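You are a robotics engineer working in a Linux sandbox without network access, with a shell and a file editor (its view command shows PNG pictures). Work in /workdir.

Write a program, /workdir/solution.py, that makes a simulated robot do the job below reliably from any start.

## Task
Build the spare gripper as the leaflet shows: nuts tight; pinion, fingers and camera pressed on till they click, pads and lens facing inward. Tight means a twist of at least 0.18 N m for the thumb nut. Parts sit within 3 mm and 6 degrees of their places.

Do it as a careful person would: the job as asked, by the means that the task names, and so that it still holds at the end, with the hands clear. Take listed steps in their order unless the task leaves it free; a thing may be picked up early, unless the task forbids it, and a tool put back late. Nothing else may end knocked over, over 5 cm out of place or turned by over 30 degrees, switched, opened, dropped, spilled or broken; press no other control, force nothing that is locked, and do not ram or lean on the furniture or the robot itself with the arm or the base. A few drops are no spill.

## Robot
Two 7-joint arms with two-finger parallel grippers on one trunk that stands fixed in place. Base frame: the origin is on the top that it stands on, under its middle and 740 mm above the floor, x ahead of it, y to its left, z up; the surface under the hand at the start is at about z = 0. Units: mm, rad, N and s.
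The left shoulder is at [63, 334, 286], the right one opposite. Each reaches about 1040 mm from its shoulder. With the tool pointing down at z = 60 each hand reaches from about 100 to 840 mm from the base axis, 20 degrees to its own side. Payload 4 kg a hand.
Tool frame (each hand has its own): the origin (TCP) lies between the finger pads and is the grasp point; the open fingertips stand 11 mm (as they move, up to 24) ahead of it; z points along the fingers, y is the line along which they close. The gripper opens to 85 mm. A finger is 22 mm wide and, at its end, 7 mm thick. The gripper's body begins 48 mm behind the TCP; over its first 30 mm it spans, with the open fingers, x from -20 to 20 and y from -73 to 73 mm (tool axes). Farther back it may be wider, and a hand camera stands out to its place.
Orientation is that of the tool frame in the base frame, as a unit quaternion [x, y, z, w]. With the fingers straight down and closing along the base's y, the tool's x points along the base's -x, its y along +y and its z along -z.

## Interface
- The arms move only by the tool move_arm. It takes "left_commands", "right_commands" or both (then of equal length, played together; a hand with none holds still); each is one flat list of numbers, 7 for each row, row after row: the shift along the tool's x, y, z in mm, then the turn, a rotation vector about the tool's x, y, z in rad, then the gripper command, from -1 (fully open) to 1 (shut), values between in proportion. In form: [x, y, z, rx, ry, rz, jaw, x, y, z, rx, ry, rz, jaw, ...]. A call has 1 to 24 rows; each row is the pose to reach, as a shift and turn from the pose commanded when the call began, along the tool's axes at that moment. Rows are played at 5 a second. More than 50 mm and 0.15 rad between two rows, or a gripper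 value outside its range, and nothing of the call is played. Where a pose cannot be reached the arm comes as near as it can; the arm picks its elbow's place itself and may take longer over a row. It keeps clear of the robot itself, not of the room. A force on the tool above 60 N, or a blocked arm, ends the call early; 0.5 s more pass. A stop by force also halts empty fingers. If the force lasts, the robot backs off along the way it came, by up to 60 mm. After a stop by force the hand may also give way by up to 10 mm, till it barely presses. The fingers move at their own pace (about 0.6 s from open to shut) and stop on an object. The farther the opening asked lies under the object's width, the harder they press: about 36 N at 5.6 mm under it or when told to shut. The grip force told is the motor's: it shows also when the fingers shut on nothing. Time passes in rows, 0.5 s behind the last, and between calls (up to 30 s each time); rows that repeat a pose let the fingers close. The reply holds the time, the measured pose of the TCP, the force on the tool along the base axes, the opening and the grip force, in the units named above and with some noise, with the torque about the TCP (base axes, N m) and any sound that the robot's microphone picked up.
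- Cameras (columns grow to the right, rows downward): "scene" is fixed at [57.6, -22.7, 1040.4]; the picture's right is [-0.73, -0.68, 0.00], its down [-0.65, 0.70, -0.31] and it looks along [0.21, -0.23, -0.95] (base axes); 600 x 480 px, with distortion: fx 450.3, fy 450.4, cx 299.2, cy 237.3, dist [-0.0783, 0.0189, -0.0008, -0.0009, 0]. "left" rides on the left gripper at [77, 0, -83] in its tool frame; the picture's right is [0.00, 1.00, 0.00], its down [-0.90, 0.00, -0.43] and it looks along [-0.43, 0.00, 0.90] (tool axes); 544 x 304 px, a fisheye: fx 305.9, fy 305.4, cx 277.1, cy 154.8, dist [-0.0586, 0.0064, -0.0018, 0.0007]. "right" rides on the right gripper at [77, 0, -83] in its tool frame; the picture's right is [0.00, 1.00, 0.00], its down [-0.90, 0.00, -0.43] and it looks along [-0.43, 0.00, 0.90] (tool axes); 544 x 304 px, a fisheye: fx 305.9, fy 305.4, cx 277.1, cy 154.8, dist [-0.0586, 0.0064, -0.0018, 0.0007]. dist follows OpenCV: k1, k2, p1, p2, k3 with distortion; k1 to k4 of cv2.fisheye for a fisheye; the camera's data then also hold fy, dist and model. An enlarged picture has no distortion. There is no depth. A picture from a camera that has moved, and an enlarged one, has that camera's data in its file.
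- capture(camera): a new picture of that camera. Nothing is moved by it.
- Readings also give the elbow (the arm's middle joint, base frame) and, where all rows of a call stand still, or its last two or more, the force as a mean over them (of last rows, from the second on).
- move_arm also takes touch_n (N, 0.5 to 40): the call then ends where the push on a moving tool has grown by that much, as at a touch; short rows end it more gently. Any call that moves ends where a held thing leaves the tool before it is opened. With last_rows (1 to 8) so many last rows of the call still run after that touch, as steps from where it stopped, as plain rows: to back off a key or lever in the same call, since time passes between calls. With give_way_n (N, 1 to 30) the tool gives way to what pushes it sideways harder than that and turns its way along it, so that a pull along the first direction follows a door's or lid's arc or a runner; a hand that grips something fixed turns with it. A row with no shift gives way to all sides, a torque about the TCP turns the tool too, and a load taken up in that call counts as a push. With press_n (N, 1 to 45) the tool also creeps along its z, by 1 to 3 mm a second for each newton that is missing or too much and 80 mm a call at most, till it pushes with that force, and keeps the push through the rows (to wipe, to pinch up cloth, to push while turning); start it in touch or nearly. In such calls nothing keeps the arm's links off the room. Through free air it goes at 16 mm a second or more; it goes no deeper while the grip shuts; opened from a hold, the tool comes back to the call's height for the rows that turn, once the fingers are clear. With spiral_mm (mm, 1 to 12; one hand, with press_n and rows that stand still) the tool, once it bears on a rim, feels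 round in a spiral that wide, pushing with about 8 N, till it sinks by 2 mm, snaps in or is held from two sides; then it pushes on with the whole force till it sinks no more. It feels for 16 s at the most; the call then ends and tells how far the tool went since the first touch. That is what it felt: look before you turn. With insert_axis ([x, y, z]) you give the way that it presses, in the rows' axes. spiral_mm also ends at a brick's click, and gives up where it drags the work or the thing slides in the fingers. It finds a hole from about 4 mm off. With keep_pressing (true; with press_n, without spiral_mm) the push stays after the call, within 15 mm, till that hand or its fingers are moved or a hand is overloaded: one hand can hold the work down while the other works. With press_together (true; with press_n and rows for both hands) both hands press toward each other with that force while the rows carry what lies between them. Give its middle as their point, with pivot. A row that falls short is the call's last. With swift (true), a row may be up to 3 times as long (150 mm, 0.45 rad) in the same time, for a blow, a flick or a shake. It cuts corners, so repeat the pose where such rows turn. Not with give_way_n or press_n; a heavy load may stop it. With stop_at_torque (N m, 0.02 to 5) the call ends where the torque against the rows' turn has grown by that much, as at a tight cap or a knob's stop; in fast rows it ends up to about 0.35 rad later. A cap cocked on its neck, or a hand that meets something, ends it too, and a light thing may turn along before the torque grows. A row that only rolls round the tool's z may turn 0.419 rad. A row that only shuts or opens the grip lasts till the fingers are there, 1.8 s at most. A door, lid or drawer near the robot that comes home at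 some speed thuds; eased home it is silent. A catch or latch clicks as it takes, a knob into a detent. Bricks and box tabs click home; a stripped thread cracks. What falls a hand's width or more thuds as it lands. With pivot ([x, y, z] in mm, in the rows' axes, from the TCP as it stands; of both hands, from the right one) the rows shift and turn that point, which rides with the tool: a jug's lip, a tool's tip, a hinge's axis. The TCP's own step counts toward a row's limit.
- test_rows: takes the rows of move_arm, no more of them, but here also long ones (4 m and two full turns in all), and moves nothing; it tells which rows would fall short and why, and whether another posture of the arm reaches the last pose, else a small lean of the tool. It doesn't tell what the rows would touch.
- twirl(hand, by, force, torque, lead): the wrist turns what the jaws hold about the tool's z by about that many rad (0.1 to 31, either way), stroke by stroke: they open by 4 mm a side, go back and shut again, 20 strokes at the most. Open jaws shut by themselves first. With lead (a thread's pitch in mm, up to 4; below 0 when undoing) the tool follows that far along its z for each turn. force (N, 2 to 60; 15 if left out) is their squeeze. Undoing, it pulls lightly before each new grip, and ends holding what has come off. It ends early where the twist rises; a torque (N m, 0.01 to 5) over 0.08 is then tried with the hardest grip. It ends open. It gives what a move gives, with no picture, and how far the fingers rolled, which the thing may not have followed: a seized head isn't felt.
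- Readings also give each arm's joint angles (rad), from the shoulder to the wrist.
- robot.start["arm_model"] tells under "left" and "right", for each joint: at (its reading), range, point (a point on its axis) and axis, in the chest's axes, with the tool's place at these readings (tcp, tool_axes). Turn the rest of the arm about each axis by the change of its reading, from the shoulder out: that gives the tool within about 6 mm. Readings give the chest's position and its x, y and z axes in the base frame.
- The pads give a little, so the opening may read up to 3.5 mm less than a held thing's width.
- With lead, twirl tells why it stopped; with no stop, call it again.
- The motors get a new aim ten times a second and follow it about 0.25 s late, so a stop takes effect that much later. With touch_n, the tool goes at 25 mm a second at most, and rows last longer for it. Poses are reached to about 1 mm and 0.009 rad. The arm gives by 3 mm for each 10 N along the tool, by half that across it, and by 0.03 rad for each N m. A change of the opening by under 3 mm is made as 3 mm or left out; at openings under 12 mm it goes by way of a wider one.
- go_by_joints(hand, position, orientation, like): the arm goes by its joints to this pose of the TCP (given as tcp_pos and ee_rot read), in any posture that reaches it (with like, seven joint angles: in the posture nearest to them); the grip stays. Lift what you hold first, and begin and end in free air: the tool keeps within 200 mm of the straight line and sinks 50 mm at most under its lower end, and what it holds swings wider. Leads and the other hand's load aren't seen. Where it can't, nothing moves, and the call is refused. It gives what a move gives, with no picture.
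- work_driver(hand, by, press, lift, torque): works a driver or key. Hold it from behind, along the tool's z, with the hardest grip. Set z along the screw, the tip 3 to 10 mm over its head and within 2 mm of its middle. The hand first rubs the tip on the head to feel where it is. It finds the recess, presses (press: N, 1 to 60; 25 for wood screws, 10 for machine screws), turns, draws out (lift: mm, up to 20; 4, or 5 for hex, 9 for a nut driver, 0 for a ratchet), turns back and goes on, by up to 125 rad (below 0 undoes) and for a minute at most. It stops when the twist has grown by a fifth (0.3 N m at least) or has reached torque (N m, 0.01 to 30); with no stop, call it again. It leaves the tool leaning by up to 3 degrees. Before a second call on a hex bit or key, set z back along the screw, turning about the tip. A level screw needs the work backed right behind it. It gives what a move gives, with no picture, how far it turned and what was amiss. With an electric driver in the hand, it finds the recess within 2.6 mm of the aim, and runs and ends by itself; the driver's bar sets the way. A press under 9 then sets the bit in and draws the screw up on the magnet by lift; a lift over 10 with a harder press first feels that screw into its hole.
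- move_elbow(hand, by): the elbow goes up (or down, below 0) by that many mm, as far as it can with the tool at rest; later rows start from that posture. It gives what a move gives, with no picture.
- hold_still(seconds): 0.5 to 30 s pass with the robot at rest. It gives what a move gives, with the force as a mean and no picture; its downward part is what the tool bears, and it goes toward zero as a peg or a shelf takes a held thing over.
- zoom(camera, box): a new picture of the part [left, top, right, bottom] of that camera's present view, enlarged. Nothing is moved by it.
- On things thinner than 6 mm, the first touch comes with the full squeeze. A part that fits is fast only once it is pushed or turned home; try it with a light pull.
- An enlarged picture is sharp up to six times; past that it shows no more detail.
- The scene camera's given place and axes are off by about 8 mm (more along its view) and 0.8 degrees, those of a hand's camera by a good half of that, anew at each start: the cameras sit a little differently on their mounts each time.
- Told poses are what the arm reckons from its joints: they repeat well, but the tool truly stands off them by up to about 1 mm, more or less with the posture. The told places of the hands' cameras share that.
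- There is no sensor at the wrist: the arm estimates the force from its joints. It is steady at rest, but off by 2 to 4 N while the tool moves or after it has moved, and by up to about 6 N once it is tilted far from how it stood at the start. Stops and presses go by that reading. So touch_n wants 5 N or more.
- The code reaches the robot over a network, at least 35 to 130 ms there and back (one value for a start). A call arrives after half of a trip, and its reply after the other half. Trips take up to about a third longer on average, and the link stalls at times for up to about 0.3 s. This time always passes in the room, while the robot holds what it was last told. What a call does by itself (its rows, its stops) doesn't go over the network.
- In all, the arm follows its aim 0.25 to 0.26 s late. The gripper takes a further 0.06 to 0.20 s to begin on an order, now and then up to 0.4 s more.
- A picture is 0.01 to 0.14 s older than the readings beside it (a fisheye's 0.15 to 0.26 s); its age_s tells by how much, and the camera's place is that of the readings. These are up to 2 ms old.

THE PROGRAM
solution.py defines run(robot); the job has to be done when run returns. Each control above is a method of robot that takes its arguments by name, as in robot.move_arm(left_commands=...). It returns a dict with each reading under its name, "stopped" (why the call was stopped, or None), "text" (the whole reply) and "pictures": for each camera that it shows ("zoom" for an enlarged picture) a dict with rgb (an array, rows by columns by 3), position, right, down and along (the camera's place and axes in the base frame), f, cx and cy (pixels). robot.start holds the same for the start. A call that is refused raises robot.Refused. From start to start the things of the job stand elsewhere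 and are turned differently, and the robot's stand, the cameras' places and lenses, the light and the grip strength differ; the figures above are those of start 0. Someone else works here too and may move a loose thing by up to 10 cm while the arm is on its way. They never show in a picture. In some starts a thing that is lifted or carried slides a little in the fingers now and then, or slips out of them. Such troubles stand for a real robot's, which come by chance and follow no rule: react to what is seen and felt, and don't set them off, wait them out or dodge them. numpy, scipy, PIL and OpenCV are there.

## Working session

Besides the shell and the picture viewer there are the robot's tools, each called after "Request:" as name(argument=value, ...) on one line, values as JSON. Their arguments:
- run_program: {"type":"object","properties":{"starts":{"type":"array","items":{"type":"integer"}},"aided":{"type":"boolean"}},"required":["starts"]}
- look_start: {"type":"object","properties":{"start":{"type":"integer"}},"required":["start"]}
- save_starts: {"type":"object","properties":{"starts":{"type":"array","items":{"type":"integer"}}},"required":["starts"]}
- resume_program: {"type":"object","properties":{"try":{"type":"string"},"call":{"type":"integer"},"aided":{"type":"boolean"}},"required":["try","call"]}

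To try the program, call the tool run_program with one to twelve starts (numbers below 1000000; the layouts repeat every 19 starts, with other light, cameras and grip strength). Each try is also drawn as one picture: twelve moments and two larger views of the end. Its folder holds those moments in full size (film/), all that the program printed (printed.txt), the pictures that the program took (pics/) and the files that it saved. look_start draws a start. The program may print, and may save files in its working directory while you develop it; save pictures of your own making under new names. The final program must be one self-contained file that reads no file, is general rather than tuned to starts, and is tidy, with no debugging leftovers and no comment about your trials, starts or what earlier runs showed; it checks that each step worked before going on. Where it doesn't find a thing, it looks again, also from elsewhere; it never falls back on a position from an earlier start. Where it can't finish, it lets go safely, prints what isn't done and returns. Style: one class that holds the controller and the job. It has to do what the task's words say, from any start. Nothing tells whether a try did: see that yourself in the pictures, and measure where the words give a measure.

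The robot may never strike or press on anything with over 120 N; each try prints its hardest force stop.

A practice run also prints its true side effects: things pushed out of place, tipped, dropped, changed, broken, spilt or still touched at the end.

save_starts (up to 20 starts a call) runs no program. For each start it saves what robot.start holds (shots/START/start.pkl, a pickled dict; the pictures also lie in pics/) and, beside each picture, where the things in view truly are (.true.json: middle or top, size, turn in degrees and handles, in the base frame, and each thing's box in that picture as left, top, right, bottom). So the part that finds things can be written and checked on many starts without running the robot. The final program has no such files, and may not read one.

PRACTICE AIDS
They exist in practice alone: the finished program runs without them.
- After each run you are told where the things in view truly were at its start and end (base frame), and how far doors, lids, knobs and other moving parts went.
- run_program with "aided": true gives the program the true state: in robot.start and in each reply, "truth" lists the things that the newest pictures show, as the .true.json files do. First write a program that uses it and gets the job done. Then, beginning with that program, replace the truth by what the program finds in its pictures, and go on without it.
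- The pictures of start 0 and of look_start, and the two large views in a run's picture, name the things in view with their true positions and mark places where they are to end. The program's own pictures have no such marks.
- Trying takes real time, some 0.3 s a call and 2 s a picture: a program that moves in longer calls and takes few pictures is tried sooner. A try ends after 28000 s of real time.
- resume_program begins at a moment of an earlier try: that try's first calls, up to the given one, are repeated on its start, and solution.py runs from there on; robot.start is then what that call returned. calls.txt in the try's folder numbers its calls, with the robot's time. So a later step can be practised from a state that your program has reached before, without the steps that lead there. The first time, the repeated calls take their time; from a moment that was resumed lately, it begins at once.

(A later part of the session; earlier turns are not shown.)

```bash
cd /workdir; cat src/a_geom.py src/b_models.py
```

```text
"""Builds the spare gripper: finds the parts with the hand cameras and fits them in the leaflet's order."""
import itertools
import re
from functools import lru_cache
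from types import SimpleNamespace as Record

import cv2
import numpy as np
from numpy.linalg import inv as inverse
from scipy import ndimage
from scipy.spatial import ConvexHull, cKDTree
from scipy.spatial.transform import Rotation

X, Y, Z = np.eye(3)


# ---------------------------------------------------------------- poses (4 x 4 matrices, mm)

def unit(v):
    return v / np.maximum(np.linalg.norm(v, axis=-1, keepdims=True), 1e-12)


def pose(position=(0, 0, 0), rotation=np.eye(3)):
    T = np.eye(4)
    T[:3, :3], T[:3, 3] = rotation, position
    return T


def shift(x=0.0, y=0.0, z=0.0):
    return pose((x, y, z))


def turn(axis, degrees):
    return pose(rotation=Rotation.from_rotvec(np.radians(degrees) * unit(np.asarray(axis, float))).as_matrix())


def twist(step):
    """The pose given by a shift and a rotation vector."""
    return pose(step[:3], Rotation.from_rotvec(step[3:6]).as_matrix())


def twist_of(T):
    return np.r_[T[:3, 3], Rotation.from_matrix(T[:3, :3]).as_rotvec()]


def apply(T, points):
    return np.asarray(points, float) @ T[:3, :3].T + T[:3, 3]


def angle(a, b):
    """Degrees between two directions."""
    return float(np.degrees(np.arccos(np.clip(unit(a) @ unit(b), -1, 1))))


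def gap(A, B):
    """Distance (mm) and angle (degrees) between two poses."""
    step = twist_of(inverse(A) @ B)
    return np.linalg.norm(step[:3]), np.degrees(np.linalg.norm(step[3:]))


def heading(T):
    return float(np.degrees(np.arctan2(T[1, 0], T[0, 0])))


def aligning(a, b):
    """The smallest turn that takes direction a to direction b."""
    axis = np.cross(a, b)
    if np.linalg.norm(axis) < 1e-9:
        axis = np.cross(a, X if abs(unit(a)[0]) < 0.9 else Y)
    return turn(axis, angle(a, b))


# ---------------------------------------------------------------- shapes made of convex solids

def slab(x0, x1, y0, y1, z):
    return [[x0, y0, z], [x1, y0, z], [x1, y1, z], [x0, y1, z]]


def box(x0, x1, y0, y1, z0, z1, top=0.0, foot=0.0, steep=1.0):
    """Corners of a box whose upper or lower rim may be chamfered."""
    corners = slab(x0, x1, y0, y1, z0 + steep * foot) + slab(x0, x1, y0, y1, z1 - steep * top)
    for c, z in ((top, z1), (foot, z0)):
        if c:
            corners += slab(x0 + c, x1 - c, y0 + c, y1 - c, z)
    return np.array(corners, float)


def lathe(levels, x=0.0, y=0.0, sides=16):
    """Corners of a round solid, given as (radius, height) pairs."""
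    a = np.arange(sides) * 2 * np.pi / sides
    return np.concatenate([np.c_[x + r * np.cos(a), y + r * np.sin(a), np.full(sides, z)] for r, z in levels])


def disc(r, z0, z1, x=0.0, y=0.0, sides=16):
    return lathe([(r, z0), (r, z1)], x, y, sides)


def shape(solids):
    """A shape from (corners, paint) pairs: its face planes, its edges as pairs of corners, and beads along them."""
    planes, starts, paints, edges, frames, count = [], [], [], [], [], 0
    for corners, paint in solids:
        hull = ConvexHull(corners)
        faces = np.array([e for i, e in enumerate(hull.equations)
                          if not (np.abs(hull.equations[:i] - e).max(1) < 1e-4).any()])
        on = np.abs(corners @ faces[:, :3].T + faces[:, 3]) < 1e-3
        shared = on.astype(int) @ on.T
        pairs = np.argwhere(np.triu(shared, 1) >= 2)
        edges += list(count + pairs)
        frames.append(np.concatenate([np.linspace(a, b, 2 + int(np.linalg.norm(b - a) / 4))
                                      for a, b in corners[pairs]]))
        starts.append(len(planes))
        planes += list(faces)
        paints += [paint] * len(faces)
        count += len(corners)
    corners = np.concatenate([c for c, _ in solids])
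    beads = np.unique(np.concatenate(frames).round(1), axis=0)
    low, high = corners.min(0), corners.max(0)
    return Record(solids=solids, corners=corners, planes=np.array(planes), starts=np.array(starts),
                  paints=np.array(paints), edges=np.array(edges), frames=frames, beads=beads,
                  low=low, high=high, middle=(low + high) / 2, radius=np.linalg.norm(high - low) / 2)


def crown(form, depth):
    """The corners that lie less than a depth under a shape's top."""
    return form.corners[form.corners[:, 2] > form.high[2] - depth]


def cast(form, origin, rays):
    """Where rays from one origin first meet a shape: the multiple of each ray (inf for a miss) and the face."""
    slope = (rays @ form.planes[:, :3].T).astype(np.float32)
    slope[np.abs(slope) < 1e-7] = 1e-7
    t = -(form.planes[:, :3] @ origin + form.planes[:, 3]).astype(np.float32) / slope
    entering = np.where(slope < 0, t, -np.inf)
    enter = np.maximum.reduceat(entering, form.starts, axis=1)
    leave = np.minimum.reduceat(np.where(slope > 0, t, np.inf), form.starts, axis=1)
    enter[(enter > leave) | (enter <= 0)] = np.inf
    first, reach = enter.argmin(1), enter.min(1)
    owner = np.searchsorted(form.starts, np.arange(len(form.planes)), side="right") - 1
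    return reach, np.where(owner == first[:, None], entering, -np.inf).argmax(1)


def first_hit(things, eye, toward):
    """Where the ray from an eye through a point first meets one of the things; that point if it meets none."""
    reach = min(cast(thing.form, apply(inverse(thing.T), eye), [toward - eye] @ thing.T[:3, :3])[0][0]
                for thing in things)
    return eye + (toward - eye) * min(reach, 1)


def clearance(form, T, points, enough):
    """How far points lie outside of a shape at pose T, at least; negative inside, and rough beyond `enough`."""
    local = (points - T[:3, 3]) @ T[:3, :3]
    room = np.sqrt(np.maximum(np.abs(local - form.middle) - (form.high - form.middle), 0) ** 2 @ np.ones(3))
    near = room < enough
    if near.any():
        heights = form.planes[:, :3] @ local[near].T + form.planes[:, 3:]
        faces = np.maximum.reduceat(heights, form.starts, axis=0).min(0)
        room[near] = np.where(room[near] > 0, np.maximum(room[near], faces), faces)
    return room


def apart(form, T, things, enough=6.0):
    """The narrowest gap between a shape at pose T and the things, up to `enough`."""
    least, beads, middle = enough, apply(T, form.beads), apply(T, [form.middle])
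    for thing in things:
        if clearance(thing.form, thing.T, middle, 0)[0] < form.radius:
            least = min(least, clearance(thing.form, thing.T, beads, enough).min(),
                        clearance(form, T, apply(thing.T, thing.form.beads), enough).min())
    return least
# ---------------------------------------------------------------- the kit
# The housing's frame: origin on the table under the motor's axis, x along the racks, y toward the bracket.

HALF = turn(Z, 180)
OVER = turn(X, 180)


def moved(T, solids):
    return [(apply(T, corners), paint) for corners, paint in solids]


def doubled(solids):
    """Solids together with their copies half a turn round z."""
    return solids + moved(HALF, solids)


def hold(centre, across, width, depths, skews=(0,), spare=False):
    """A place to grip: the axis that the jaws close along, and how far their tips may lie past and beside a centre."""
    ahead = -Z if across[2] == 0 else X
    return Record(T=pose(centre, np.c_[np.cross(across, ahead), across, ahead]), width=width, spare=spare,
                  offsets=[(rank, skew, depth) for rank, depth in enumerate(depths) for skew in skews])


def kind(name, solids, holds, alike=(np.eye(4),), body=None, floors=(3,), slides=False):
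    """A kind of part.

    alike lists the turns that leave it the same, body is a plainer shape for keeping clear, and floors are the
    heights that it may lie at: on the bench, or in a stand of its own. Some kinds slide along x once they are fitted.
    Its flips are the half turns that leave its first solid the same, so that they are easily mistaken for it.
    """
    form = shape(body or solids)
    counts = np.ceil((form.high - form.low) / 29)
    cell = (form.high - form.low) / counts
    balls = form.low + cell * (np.array(list(np.ndindex(*counts.astype(int)))) + 0.5)
    centre = shift(*solids[0][0].mean(0))
    flips = [centre @ turn(axis, 180) @ inverse(centre) for axis in (X, Y, Z)]
    return Record(name=name, look=shape(solids), paint=solids[0][1], form=form, holds=holds, alike=list(alike),
                  flips=[flip for flip in flips if not any(np.allclose(flip, same, atol=0.01) for same in alike)],
                  balls=balls, ball_radius=np.linalg.norm(cell) / 2, top=(0, 0, form.high[2]),
                  period=360 / sum(same[2, 2] > 0 for same in alike), floors=floors, slides=slides)


def wheel(count, height):
    return [turn(Z, 360 * k / count) @ flip for flip in (np.eye(4), shift(z=height) @ OVER) for k in range(count)]


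STUD_X, SOCKET_Y, MAT_TOP = 74.1, 60.1, 6.0
HOUSING = shape([(c, "metal") for c in (
    box(-94.6, 94.6, -49.3, 74.1, MAT_TOP, 18), box(-22.9, 22.9, -28, 28, 18, 23.6),
    box(-17.9, -12.5, 51.2, 69.1, 18, 41.6), box(12.5, 17.9, 51.2, 69.1, 18, 41.6),
    box(-12.5, 12.5, 51.2, 55.7, 18, 41.6), box(-12.5, 12.5, 64.5, 69.1, 18, 41.6))] + doubled([(c, "metal") for c in (
        box(22.9, 86, -28, 28, 18, 61.8), box(48.8, 86, -28, 28, 61.8, 72), box(22.5, 49.9, 24, 28, 61.8, 72, top=1),
        box(22.5, 49.9, -28, -24, 61.8, 72, top=1), box(22.5, 49.9, -13, -7.55, 61.8, 69, top=1),
        box(-22.9, 22.9, 15.5, 20.6, 23.6, 30.5, top=1), lathe([(3, 72), (3, 86.2), (2, 87.2)], x=STUD_X))]))

MOTOR = kind("motor",
             [(box(-22, 22, -15, 15, 0, 35.2, foot=1.5, steep=1.5), "dark"), (disc(7.1, 35.2, 38.2), "steel"),
              (lathe([(3, 38.2), (3, 45), (2, 46.4)]), "steel")]
             + doubled([(box(-17.1, 17.1, 15, 15.05, 13.3, 25.6), "label")]),
             [hold((x, 0, 24), Y, 30, (9, 3)) for x in (0, -9, 9)] + [hold((0, 0, 20), X, 44, (9, 3))]
             + [hold((19, 0, 17.6), Z, 35.2, (9, 3), spare=True)],
             alike=[np.eye(4), HALF])
TOOTH = np.array([[x, y, z] for z in (0, 9) for x, y in ((11.3, -1.46), (11.3, 1.46), (13.27, 0.54), (13.27, -0.54))])
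PINION = kind("pinion",
              [(disc(11.6, 0, 9, sides=20), "brass"), (disc(3.3, -0.03, 9.03), "hole")]
              + [(apply(turn(Z, 18 * k), TOOTH), "brass") for k in range(20)],
              [hold((0, 0, 4.5), apply(turn(Z, yaw), Y), 26, (3.5, 2.3, 1.1, -0.2), (0, -4, 4, -8, 8))
               for yaw in (0, 9)] + [hold((0, 0, 4.5), Z, 9, (6, 0), spare=True)],
              alike=wheel(20, 9), body=[(disc(13, 0, 9, sides=20), "brass")])
RACK = kind("rack",
            [(box(-8, 76.1, -23.6, -13.2, 0, 9.1, foot=1), "cream"),
             (box(-8, 8.1, -14.2, 7.1, 0, 9.1, foot=1), "cream"),
             (box(-6, 6, -6, 6, 9.1, 32.1, top=1.45, steep=1.6), "cream")],
            [hold((0, 0, 21), axis, 12, (9, 6, 3)) for axis in (Y, X)]
            + [hold((36, -17.7, 4.5), Y, 11.6, (3.3, 2, 0.5, -1), (0, -7, 7))]
            + [hold((0, -1, 4.5), X, 16.1, (6, 3, 0), (0, -4, 4), spare=True),
               hold((0, -8.2, 4.5), Y, 30.7, (3.3, 1), spare=True),
               hold((0, 0, 23), X, 12, (3, 0), (-4, 4, -7, 7), spare=True),
               hold((30, -18.4, 4.5), Z, 9.1, (4, 1), (0, -12, 12), spare=True)],
            slides=True)
COVER = kind("cover",
             [(box(-86, 86, -27.8, 27.8, 0, 5), "dark")]
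             + doubled([(disc(3.8, -0.03, 5.03, x=STUD_X), "hole"), (box(20.4, 47.7, -7.3, 7.3, -0.03, 5.03), "hole")]),
             [hold((0, 0, 2.5), Y, 56, (7, 4, 1.2, -0.5))],
             alike=wheel(2, 5), floors=(18, 3))
NUT = kind("nut",
           [(disc(13.1, 5, 16, sides=12), "steel"), (disc(7, 0, 5), "steel"), (disc(3.3, -0.03, 16.03), "hole")],
           [hold((0, 0, 9), apply(turn(Z, 15), Y), 25.2, (6.5, 4.5, 2.5, 0.5)),
            hold((0, 0, 8), Z, 16, (6, 2), spare=True)],
           alike=wheel(12, 16)[:12])
FINGER = kind("finger",
              [(box(-10.9, 10.9, -10.9, 10.9, 0, 20.8), "orange"), (box(8.9, 11.7, -8.4, 8.4, 36.3, 66.6), "dark"),
               (np.array(slab(-10.85, 8.9, -8.6, 8.6, 20.8) + slab(2.1, 8.9, -8.6, 8.6, 67.7)), "orange"),
               (box(-6.4, 6.4, -6.4, 6.4, -0.03, 1), "hole")],
              [hold((3, 0, 46), Y, 17.7, (13, 6))] + [hold((0, 0, 13), axis, 22, (7, 4, 1)) for axis in (X, Y)],
              slides=True)
BRACKET = kind("bracket",
               [(box(-12, 12, -4, 4, 0, 65), "blue"), (box(-6, 6, -4, 4, 65, 75, top=1.15, steep=1.6), "blue")],
               [hold((0, 0, 52), X, 24, (12, 2.8, 1.5, 0), (0, -4, 4, -7, 7)), hold((0, 0, 52), Y, 8, (12,)),
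                hold((0, 0, 25), X, 24, (2.8, 1.5, 0), spare=True), hold((0, 0, 35), Y, 8, (6,), spare=True)],
               alike=[np.eye(4), HALF], floors=(9, 3))
CAMERA = kind("camera",
              [(box(-18.9, 18.9, -11.9, 11.9, 0, 29.9), "grey"), (box(-6.4, 6.4, -4.4, 4.4, -0.03, 1), "hole"),
               (apply(shift(z=18) @ turn(X, 90), disc(9, 11.9, 17, sides=24)), "dark")],
              [hold((0, 0, 16), X, 38, (9, 4)), hold((0, 0, 15), Z, 30, (9, 4))])

KINDS = {k.name: k for k in (MOTOR, PINION, RACK, COVER, NUT, FINGER, BRACKET, CAMERA)}


@lru_cache(maxsize=None)
def rests(name):
    """The poses in which a kind of part can lie on a level top, with its middle over the origin."""
    kind, found = KINDS[name], []
    solids = [corners for corners, paint in kind.form.solids if paint != "hole"]
    corners = np.concatenate(solids)
    centre = np.average([c.mean(0) for c in solids], 0, [ConvexHull(c).volume for c in solids])
    for plane in sorted(ConvexHull(corners).equations, key=lambda plane: plane[2]):
        T = aligning(plane[:3], -Z)
        points = apply(T, corners)
        foot = ConvexHull(points[points[:, 2] < points[:, 2].min() + 0.1, :2], qhull_options="QJ")
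        steady = (foot.equations @ np.r_[apply(T, centre)[:2], 1]).max() < -0.7
        if steady and all(angle(same[:3, :3] @ plane[:3], -P[2, :3]) > 8 for P in found for same in kind.alike):
            found.append(shift(*-apply(T, kind.form.middle)[:2], -points[:, 2].min()) @ T)
    return found


def spins(kind):
    """Turns from which to begin a fit: a wheel's teeth or flats may stand anywhere between two like turns."""
    return [turn(Z, kind.period * k / 3) for k in range(3 if len(kind.alike) > 4 else 1)]


def nearest_alike(kind, T, wanted):
    """The same pose of a part, named so that it lies nearest to a wanted one."""
    return max((T @ same for same in kind.alike), key=lambda P: np.trace(P[:3, :3].T @ wanted[:3, :3]))


def step(name, part, seat, entry, caught, on=None, button=None, thread=0.0):
    """A step of the leaflet.

    The seat is given in the frame of the housing, or of the part of the step named by `on`. The part meets its
    guides `entry` over the seat, and they hold it from `caught` on. It is clicked home by a push on its `button`,
    or screwed down by `thread`.
    """
    return Record(name=name, kind=part, seat=seat, entry=entry, caught=caught, on=on, button=button, thread=thread)


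STEPS = [step("motor", MOTOR, shift(z=24), 48, 4.5),
         step("pinion", PINION, shift(z=38.4), 9, 4.5, "motor", (0, 0, 9)),
         step("first rack", RACK, shift(-34, 0, 62), 11, 5),
         step("second rack", RACK, HALF @ shift(-34, 0, 62), 11, 5),
         step("cover", COVER, shift(z=72), 22, 8),
         step("first nut", NUT, shift(STUD_X, 0, 77), 5, 2.8, thread=6),
         step("second nut", NUT, shift(-STUD_X, 0, 77), 5, 2.8, thread=6),
         step("first finger", FINGER, shift(z=16), 16, 9, "first rack", (5.5, 0, 67.6)),
         step("second finger", FINGER, shift(z=16), 16, 9, "second rack", (5.5, 0, 67.6)),
         step("bracket", BRACKET, shift(0, SOCKET_Y, 22), 20, 11),
         step("camera", CAMERA, shift(z=65), 10, 5, "bracket", (0, 0, 30))]

# The bench round the housing, as (x0, x1, y0, y1): its top, the kit's mat and the mat of the kit next to it.
TABLE, MAT, NEXT_MAT = (-1200, 565, -337, 563), (-290, 290, -87, 133), (-950, -330, -85, 133)
FLOORS = [shape([(box(*area, -60, top), "bench")]) for area, top in ((TABLE, 0), (MAT, MAT_TOP), (NEXT_MAT, MAT_TOP))]
WALLS = [shape([(c, "wall")]) for c in (box(-1200, 760, 550, 750, 0, 1500), box(560, 760, -900, 750, 0, 1500))]
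RAILS = shape([(box(x, x + 10, 73, 127, MAT_TOP, 17.5), "bench") for x in (135, 235)])
LEAFLET = shape([(np.array(slab(-210, 210, -97, 97, 0) + slab(-210, 210, 36, 42, 266)), "paper")])
ROUND_LEAFLET = shape([(np.array(slab(-218, 218, -102, 105, 0) + slab(-218, 218, 31, 50, 272)), "paper")])
FITTINGS = [shape([(c, "bench")]) for c in (
    box(222, 258, 7.5, 33.5, MAT_TOP, 24), box(-377, -347, -79, 128, 0, 24), box(-367, -358, -73, 123, 0, 151),
    box(-950, -377, -85, 133, 0, 45), box(-950, -830, -85, 133, 0, 120), ROUND_LEAFLET.corners + (-620, 454, 0))]


# ---------------------------------------------------------------- the robot's shape

def tip(width):
    """How far the fingertips stand ahead of the TCP at an opening."""
    return np.sqrt(57.15 ** 2 - (width / 2 - 5.5) ** 2) - 32.8


def pad_solids(width):
    rim = [(s * x, z + tip(width)) for x, z in ((11, -37.5), (11, -3), (10.1, -0.9), (8, 0)) for s in (1, -1)]
    return [(np.array([[x, width / 2 + y, z] for y in sides for x, z in rim]), paint)
            for sides, paint in (((0, 1.55), "dark"), ((1.55, 6.6), "steel"))]


@lru_cache(maxsize=None)
def hand_shape(width):
    """The hand in the tool's frame, at an opening."""
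    y, z, out = width / 2, tip(width), 63 + width / 8.5
    links = slab(-14, 14, y + 2, y + 18, z - 38) + slab(-14, 14, y + 2, y + 31, z - 44)
    links += slab(-19, 19, 10, out, -65) + slab(-19, 19, 10, out, -88)
    return shape(doubled(pad_solids(width) + [(box(-7.5, 7.5, y + 6, y + 13.5, z - 40, z - 6), "dark"),
                                              (np.array(links), "dark")])
                 + [(c, "dark") for c in (box(-20, 20, -40, 40, -100, -46), disc(40, -230, -85, sides=10),
                                          box(-56, -32, -18, 18, -118, -80), box(30, 97, -15, 15, -140, -78),
                                          box(35, 80, -46, 46, -165, -138))])


MAST = [shape([(c, "robot") for c in solids]) for solids in (
    [disc(52, 0, 48), box(-34, 34, -34, 34, 47, 89), box(-82, 73, -27, 27, 88, 108), disc(35, 88, 120, x=-82)],
    [np.r_[lathe([(20, 100)], sides=8), lathe([(20, 980)], x=-218, sides=8)]], [box(-260, 120, -70, 70, 960, 1150)])]
PEDESTAL = shape([(disc(50, 0, 215, sides=12), "robot"), (disc(64, 215, 340, sides=12), "robot")])
LIMB = shape([(lathe([(30, -58), (62, -24), (62, 24), (30, 58)], sides=8), "robot")])
CAMERA_TURN = Rotation.from_euler("xyz", (-25.5, 0, 90), degrees=True).as_matrix()
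CAMERA_PLACE = pose((77, 0, -82.5), CAMERA_TURN)
```

```bash
cd /workdir; cat src/cc_find.py; cat dev/x3.py
```

```text
# ---------------------------------------------------------------- finding things by colour
# Tones are lightness, warmth and greenness: logarithms of colour ratios, counted from the bare table's.

TONES = np.array([[1 / 3, 1, -0.5], [1 / 3, 0, 1], [1 / 3, -1, -0.5]], np.float32)
MAT_TONES = ((MAT, (0.1, 0.47, 0.04)), (NEXT_MAT, (0.0, 0.25, 0.15)))
PAINTS = {"dark": ((-9, 0.05, -0.1), (-0.2, 0.36, 0.07)), "grey": ((-0.9, 0.1, -0.1), (0.4, 0.35, 0.07)),
          "steel": ((-0.7, 0.09, -0.1), (9, 0.39, 0.07)), "cream": ((-0.6, 0.2, -0.1), (9, 0.41, 0.07)),
          "brass": ((-9, 0.68, 0.12), (9, 9, 9)), "orange": ((-9, 0.75, -9), (9, 9, 0.14)),
          "blue": ((-9, -9, -9), (9, -0.12, 9)), "label": ((-9, 0.05, -0.1), (-0.9, 0.6, 0.09))}


def inset(rectangle, x, y):
    """How far points lie inside of a rectangle."""
    return np.minimum.reduce([x - rectangle[0], rectangle[1] - x, y - rectangle[2], rectangle[3] - y])


def bluest(view):
    """The tone of the bare table: that of the coolest large patch of a picture."""
    tones = cv2.resize(view.image, None, fx=1 / 6, fy=1 / 6, interpolation=cv2.INTER_AREA).reshape(-1, 3) @ TONES
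    return np.median(tones[tones[:, 1] < np.percentile(tones[:, 1], 5) + 0.1], 0)


def tones_at(view, points):
    """Lightness, warmth and greenness at rows of points; not a number where the picture doesn't show them."""
    pixels = project(view, points)
    tones = sample(cv2.GaussianBlur(view.image, (0, 0), 1.5), pixels) @ TONES - bluest(view)
    return np.moveaxis(np.where(within(view, pixels)[..., None], tones, np.nan), -1, 0)


def find_bench(views):
    """The housing's frame, roughly, from where the pictures show the table and the two mats."""
    ground = np.dstack([*np.meshgrid(*[np.arange(-1600, 1601, 10)] * 2), np.zeros((321, 321))])
    colours = 0
    for view in views:
        light, warmth, green = tones_at(view, ground)
        colours = colours + np.dstack([np.abs(warmth) < 0.09,
                                       (np.abs(warmth - 0.49) < 0.12) & (green < 0.1) & (light > -0.4),
                                       (np.abs(warmth - 0.26) < 0.14) & (green > 0.1)]).astype(np.float32)
    best, near = Record(score=-np.inf), ground[80:-80, 80:-80]
    for yaw in np.arange(0, 360, 2.5):
        x, y, _ = np.moveaxis(apply(turn(Z, -yaw), near), -1, 0)
        layout = np.select([inset(area, x, y)[..., None] > 0 for area in (MAT, NEXT_MAT, TABLE)],
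                           np.array([(-3, 3, -1), (-3, -1, 3), (1, -2, -1)]), np.array((-2, 0, -1)))
        scores = cv2.matchTemplate(np.minimum(colours, 1), layout.astype(np.float32), cv2.TM_CCORR)
        if scores.max() > best.score:
            best = Record(score=scores.max(), T=shift(*near.reshape(-1, 3)[scores.argmax()]) @ turn(Z, yaw))
    return best.T


def find_housing(view, frame, blinds):
    """Fits the housing to a picture, searching round a rough pose."""
    scale = view.f[0] / np.linalg.norm(frame[:3, 3] - view.T[:3, 3])
    edges, shifts, fits = edge_maps(view, 2.5 * scale), np.mgrid[-60:61:3, -60:61:3, 0:1].reshape(3, -1).T, []
    for yaw in range(-6, 7, 2):
        T = frame @ turn(Z, yaw)
        scores = edge_scores(view, edges, outline(HOUSING, T, view, blinds, 5 * scale), T, shifts)
        fits.append(fit_pose(HOUSING, shift(*shifts[scores.argmax()]) @ T, [view], [5, 5, 1, 0.1, 0.1, 2],
                             (5, 4, 3, 2, 1), blinds))
    return max(fits, key=merit)


def find_leaflet(views, frame):
    """Fits the leaflet that stands behind the kit, beginning where paper borders best on bare table."""
    up = np.linspace(0.05, 0.6, 8)[:, None] * [0, 133, 266] - [0, 97, 0]
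    border = np.r_[np.linspace((-195, -97, 0), (195, -97, 0), 20), up - 210 * X, up + 210 * X]
    outward = np.repeat([-Y, -X, X], (20, 8, 8), 0)
    poses = np.array([frame @ shift(x, y) @ turn(Z, yaw) for x in range(-200, 231, 12) for y in range(280, 481, 12)
                      for yaw in range(-20, 21, 4)])
    scores = 0
    for view in views:
        bare = [np.abs(tones_at(view, (border + side * outward) @ poses[:, :3, :3].transpose(0, 2, 1)
                                + poses[:, None, :3, 3])[1]) for side in (9, -9)]
        scores = scores + ((bare[0] < 0.1) & (bare[1] > 0.14)).sum(1)
    return fit_pose(LEAFLET, poses[scores.argmax()], views, [12, 12, 0.1, 0.1, 0.1, 4], (12, 6, 3, 2))


def shadow_mask(view, blinds):
    """The pixels that the (shape, pose) pairs cover."""
    mask = np.zeros(view.size[::-1], np.float32)
    for form, T in blinds:
        for beads in form.frames:
            points = apply(T, beads)
            pixels = project(view, points[(points - view.T[:3, 3]) @ view.T[:3, 2] > 32])
            if len(pixels) > 2:
                cv2.fillConvexPoly(mask, cv2.convexHull(pixels.round().astype(np.int32)), 1)
    return mask


def differences(view, earlier, distance):
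    """Where an enlarged picture differs from an earlier one from the same place, at about this distance."""
    pixels = np.dstack(np.meshgrid(*map(np.arange, view.size)))
    points = apply(view.T, distance * np.dstack([(pixels - view.centre) / view.f, np.ones(view.size[::-1])]))
    change = cv2.GaussianBlur(view.image - sample(earlier.image, project(earlier, points)), (0, 0), 1.5) @ TONES
    return (np.abs(change - np.median(change, (0, 1))) > (0.13, 0.1, 0.1)).any(2).astype(np.float32)


def top_view(view, frame, centre, half, cell, height=3.0):
    """A picture laid flat on a square of the bench, with what differs there from the bare bench or has changed."""
    steps = np.arange(-half, half + 1, cell)
    x, y = np.meshgrid(centre[0] + steps, centre[1] + steps)
    points = apply(frame, np.stack([x, y, np.full_like(x, height)], 2))
    pixels = project(view, points)
    scale = view.f[0] / np.linalg.norm(points[len(x) // 2, len(x) // 2] - view.T[:3, 3])
    tones = sample(cv2.GaussianBlur(view.image, (0, 0), max(0.5 * cell * scale, 0.5)), pixels) @ TONES - view.table
    seen = within(view, pixels, 1) & (sample(view.mask, pixels) < 0.01) & (inset(TABLE, x, y) > 8)
    bare, rim = np.zeros_like(tones), np.zeros_like(seen)
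    for mat, tone in MAT_TONES:
        bare[inset(mat, x, y) > 0] = tone
        rim |= np.abs(inset(mat, x, y)) < 3 + 3 / scale
    odd = tones - bare
    sheen = cv2.medianBlur(np.clip(128 + 200 * odd[..., 1] * seen, 0, 255).astype(np.uint8), int(55 / cell) * 2 + 1)
    warmer = odd[..., 1] - np.clip((sheen - 128.0) / 200, -0.06, 0.1)
    strong = (tones[..., 1] > 0.7) | (tones[..., 1] < -0.15) | (tones[..., 0] < -0.85) | (tones[..., 0] > 0.55)
    thing = strong | ~rim & (np.abs(warmer) > 0.07) if view.changed is None else sample(view.changed, pixels) > 0.5
    return Record(x=x, y=y, points=points, tones=tones, odd=odd, known=seen & (thing | ~rim), thing=seen & thing)


def table_tone(top, earlier):
    """The bare table's tone in a top view that counts from an earlier one; that stays if too little bench shows."""
    odd = top.odd[top.known]
    if len(odd) < 150:
        return earlier
    warmths = np.linspace(-0.5, 0.5, 51)
    alike = np.abs(odd[:, 1] - warmths[:, None]) < 0.05
    return earlier + np.median(odd[alike[alike.sum(1).argmax()]], 0)


def painted(top, paints):
    """Where a top view shows a thing of one of these paints."""
    ranges = [PAINTS[paint] for paint in paints if paint in PAINTS]
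    return top.thing & np.any([((top.tones > low) & (top.tones < high)).all(2) for low, high in ranges], 0)


def blobs(top, cell):
    """Patches of a top view that may be parts, each with the kinds that its colour allows."""
    found, solid = [], np.ones((int(5 / cell) + 1,) * 2, np.uint8)
    for paints in (("brass",), ("orange",), ("blue",), ("dark", "grey", "steel", "cream")):
        labels, count = ndimage.label(cv2.morphologyEx(painted(top, paints).astype(np.uint8), cv2.MORPH_OPEN, solid))
        for label in np.flatnonzero(np.bincount(labels.ravel())[1:] * cell ** 2 > 110) + 1:
            patch = labels == label
            kinds = [kind for kind in KINDS.values()
                     if kind.paint in paints and painted(top, [kind.paint])[patch].mean() > 0.2]
            found.append(Record(points=top.points[patch], kinds=kinds))
    return found


def match_outlines(kind, poses, views, tops, frame):
    """Slides the shadows of poses over top views; gives each one's best score and the pose moved to that place."""
    solids = [corners for corners, paint in kind.form.solids if paint != "hole"]
    ends, corners = np.cumsum([len(c) for c in solids])[:-1], np.concatenate(solids)
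    found = []
    for T in poses:
        if kind.paint == "steel" and abs(T[2, 2]) > 0.6:  # Its sides mirror the bench, so only the upper face shows.
            body = solids[0]
            ends, corners = [], body[(body[:, 2] - body[:, 2].mean()) * T[2, 2] > 0]
        elif kind.paint == "steel":
            ends, corners = [], solids[0]
        score, pull, firmness = 0.0, np.zeros(3), np.diag([1e-4, 1e-4, 0.01])
        middle = apply(T, kind.form.middle)
        for view, top in zip(views, tops):
            eye, points = view.T[:3, 3], np.r_[apply(T, corners), [middle]]
            flat = eye + (points - eye) * ((top.points[0, 0, 2] - eye[2]) / (points[:, 2] - eye[2]))[:, None]
            cells = apply(inverse(frame), flat)[:, :2] / top.cell
            cells -= cells.min(0)
            stamp = np.zeros(np.minimum(cells.max(0)[::-1].astype(int) + 2, top.x.shape), np.float32)
            for part in np.split((16 * cells[:-1]).astype(np.int32), ends):
                cv2.fillConvexPoly(stamp, cv2.convexHull(part), 1, shift=4)
            fits = cv2.matchTemplate(top.evidence, stamp, cv2.TM_CCORR)
            best = np.unravel_index(fits.argmax(), fits.shape)
            spot = top.points[0, 0] + frame[:3, :2] @ (cells[-1] + best[::-1]) * top.cell
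            across = np.eye(3) - np.outer(unit(spot - eye), unit(spot - eye))
            score += fits[best] * top.cell ** 2
            pull += across @ (spot - middle)
            firmness += across
        found.append(Record(score=score, T=shift(*np.linalg.solve(firmness, pull)) @ T))
    return sorted(found, key=lambda guess: -guess.score)


def distinct(kind, guesses, degrees, count):
    """The first few guesses that are turned differently from each other."""
    kept = []
    for guess in guesses:
        if len(kept) < count and all(gap(nearest_alike(kind, guess.T, k.T), k.T)[1] > degrees for k in kept):
            kept.append(guess)
    return kept


def merit(fit):
    """By how many mm a fit's edges are borne out more than by chance."""
    return (fit.share - 0.5) * fit.length


def recognise(kind, views, frame, near, spread, blinds):
    """Poses of a part that lies within `spread` of a point of the surface under it, the likeliest first."""
    form, cell, tops = kind.form, max(kind.form.radius / 30, 1.0), []
    for view in views:
        away = near - view.T[:3, 3]
        spot = apply(inverse(frame), near + away * min(form.radius / 2, 20) / -away[2])
        top = top_view(view, frame, spot, 1.4 * form.radius + spread, cell, near[2])
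        own = painted(top, set(kind.look.paints))
        shaded = (-0.85 < top.odd[..., 0]) & (top.odd[..., 0] < -0.15) & (np.abs(top.odd[..., 1]) < 0.14)
        top.cell = cell
        top.evidence = np.select([own & shaded, own, top.thing, top.known], [0.2, 1, -0.1, -0.7]).astype(np.float32)
        tops.append(top)
    tilts = [turn(apply(turn(Z, azimuth), X), tilt) for azimuth in range(0, 360, 45) for tilt in (14, 28, 44)]
    guesses = []
    for rest in rests(kind.name):
        period = kind.period if abs(rest[2, 2]) > 0.99 else 360
        yaws = np.linspace(0, period, int(period * form.radius / 350) + 1, endpoint=False)
        poses = [shift(*near) @ turn(Z, yaw) @ rest for yaw in yaws]
        guesses.append(distinct(kind, match_outlines(kind, poses, views, tops, frame), 40, 2))
    upright, guesses = guesses[0][0], sorted(sum(guesses, []), key=lambda guess: -guess.score)
    leaning = []
    for guess in distinct(kind, [upright] + guesses, 1, 4):
        middle = shift(*apply(guess.T, form.middle))
        poses = [middle @ tilt @ inverse(middle) @ guess.T for tilt in tilts]
        poses = [shift(z=max(near[2] - 3 - apply(T, form.corners)[:, 2].min(), 0)) @ T for T in poses]
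        leaning += match_outlines(kind, poses, views, tops, frame)[:2]
    guesses = distinct(kind, [upright] + guesses[:7] + leaning, 5, 16)
    guesses = [guess for guess in guesses if guess.score > 0.6 * max(g.score for g in guesses) > 0]
    scales = [view.f[0] / np.linalg.norm(near - view.T[:3, 3]) for view in views]
    maps = [edge_maps(view, 1.2 * scale) for view, scale in zip(views, scales)] if guesses else []
    shifts = np.mgrid[-6:6.1:1.5, -6:6.1:1.5, -4:4.1:2].reshape(3, -1).T
    fits = []
    for guess in guesses:
        scores = sum(edge_scores(view, edges, outline(kind.look, guess.T, view, blinds, 2.5 * scale), guess.T, shifts)
                     for view, edges, scale in zip(views, maps, scales))
        T = shift(*shifts[(scores * (1 - 0.01 * np.linalg.norm(shifts, axis=1))).argmax()]) @ guess.T
        fits.append(fit_pose(kind.look, T, views, [8, 8, 6, 12, 12, 12], (3.5, 2, 1.2), blinds))
    fits = [fit_pose(kind.look, fit.T @ spin, views, [6, 6, 4, 8, 8, 8], (1.2, 0.7, 0.4), blinds)
            for fit in distinct(kind, sorted(fits, key=merit, reverse=True), 4, 4) for spin in spins(kind)]
    for fit in fits:
        inside = [(sample(shadow_mask(view, [(kind.look, fit.T)]), project(view, top.points)) > 0.5) & top.known
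                  for view, top in zip(views, tops)]
        filled = sum((top.thing & cells).sum() for top, cells in zip(tops, inside)) / max(np.sum(inside), 1)
        beads = apply(fit.T, form.beads)
        shown = max((within(view, project(view, beads)) & ~hidden(view, beads, view.blinds + blinds)).mean()
                    for view in views)
        fit.share -= 0.7 * max((0.7 if kind.paint == "steel" else 0.87) - filled, 0) + max(0.6 - shown, 0)
    return distinct(kind, sorted(fits, key=merit, reverse=True), 20, 2)


def tumbled(kind, view, near):
    """Poses of a part that may lie anyhow near a point, from the edges in the changed places of one picture."""
    form, scale = kind.form, view.f[0] / np.linalg.norm(near - view.T[:3, 3])
    maps = edge_maps(view, 1.8 * scale) * cv2.dilate(view.changed, np.ones((int(5 * scale),) * 2))
    shifts, guesses = np.mgrid[-15:16:2.5, -15:16:2.5].reshape(2, -1).T @ view.T[:3, :2].T, []
    for R in Rotation.from_quat(np.random.default_rng(0).normal(size=(5000 // len(kind.alike), 4))).as_matrix():
        T = pose(near, R) @ shift(*-form.middle)
        marks = outline(kind.look, T, view, spacing=4 * scale)
        scores = edge_scores(view, maps, marks, T, shifts) - 0.5 * len(marks.points)
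        guesses.append(Record(score=scores.max(), T=shift(*shifts[scores.argmax()]) @ T))
    guesses = distinct(kind, sorted(guesses, key=lambda guess: -guess.score), 12, 30)
    fits = [fit_pose(kind.look, guess.T, [view], [6, 6, 6, 15, 15, 15], (3.5, 2.5, 1.5, 0.8)) for guess in guesses]
    return distinct(kind, sorted(fits, key=merit, reverse=True), 12, 8)


def fit_depth(kind, T, eye, views, blinds):
    """Fits a part, as seen from an eye, at the distance at which it best covers what has changed in all pictures."""
    changes = [cv2.dilate(view.changed, np.ones((9, 9))) for view in views]

    def weighed(fit):
        beads, shown = apply(fit.T, kind.form.beads), [np.zeros(20)]
        for view, change in zip(views, changes):
            shown.append(sample(change, project(view, beads)[None])[0, ~hidden(view, beads, view.blinds + blinds)])
        fit.share -= 0.7 * max(0.85 - np.concatenate(shown).mean(), 0)
        return Record(**vars(fit), kind=kind)

    ray = unit(eye - apply(T, kind.form.middle))
    rough = max((weighed(fit_pose(kind.look, shift(*distance * ray) @ T, views, [3, 3, 3, 6, 6, 6], (2,), blinds))
                 for distance in range(-12, 61, 4)), key=merit)
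    return weighed(fit_pose(kind.look, rough.T, views, [4, 4, 4, 8, 8, 8], (2, 1.2, 0.7, 0.4), blinds))
class Dropper(Dev):
    dropped = (); first = 0
    def insert(self, step, way):
        k = next(i for i, st in enumerate(STEPS) if st is step)
        if k < self.first or self.dropped.count(step.name) >= 3 or len(self.dropped) >= 4: return super().insert(step, way)
        self.dropped += (step.name,); rng = np.random.default_rng(int(self.now['time'] * 10))
        self.hover(way)
        for _ in range(200):
            to = apply(self.housing.T, [rng.uniform(-85, 85), rng.uniform(-40, 65), 0]); here = self.tool()
            T = shift(*(to - here[:3, 3])[:2], rng.uniform(-40, 10)) @ here
            if all(self.hand_room(P, 60, self.things()) > 5 and apart(self.load.part.form, P @ inverse(self.load.grip), self.things()) > 5 for P in self.line(T, 10)) and self.reachable(self.line(T, 25)): break
        else: T = here
        self.glide(T); self.set_jaws(self.width() + 14); self.settle(); self.glide(way.hover); self.set_jaws(0)
        self.call('capture', camera='scene')
        ts = [t for t in self.now['truth'] if NAMES.get(t['name']) == step.kind.name]
        text = ' '.join(['DROPPED', step.name] + ['%s/%s' % (self.H(t['centre']).round().astype(int), t['tilt']) for t in ts]); builtins.print(text); log(text)
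        self.left_tries = 2; self.failed = []
        raise RuntimeError('dropped')
    def do(self, step):
        self.left_tries = getattr(self, 'left_tries', 5) - 1
        if self.left_tries < 0: raise SystemExit
        super().do(step); self.left_tries = 5
        if len(self.dropped) >= 4: builtins.print('all recovered'); raise SystemExit
def main(robot):
    b = Dropper(robot); firsts = [10, 9, 7, 7, 5, 5, 4, 2, 2, 1, 1, 0]
    for k in range(100):
        try: os.mkdir('/workdir/dev/claims/%d' % k); break
        except FileExistsError: pass
        except OSError: k = int(abs(robot.start['left_tcp_pos'][0]) * 10); break
    b.first = firsts[k % 12]
    try: b.build()
    except SystemExit: pass
```

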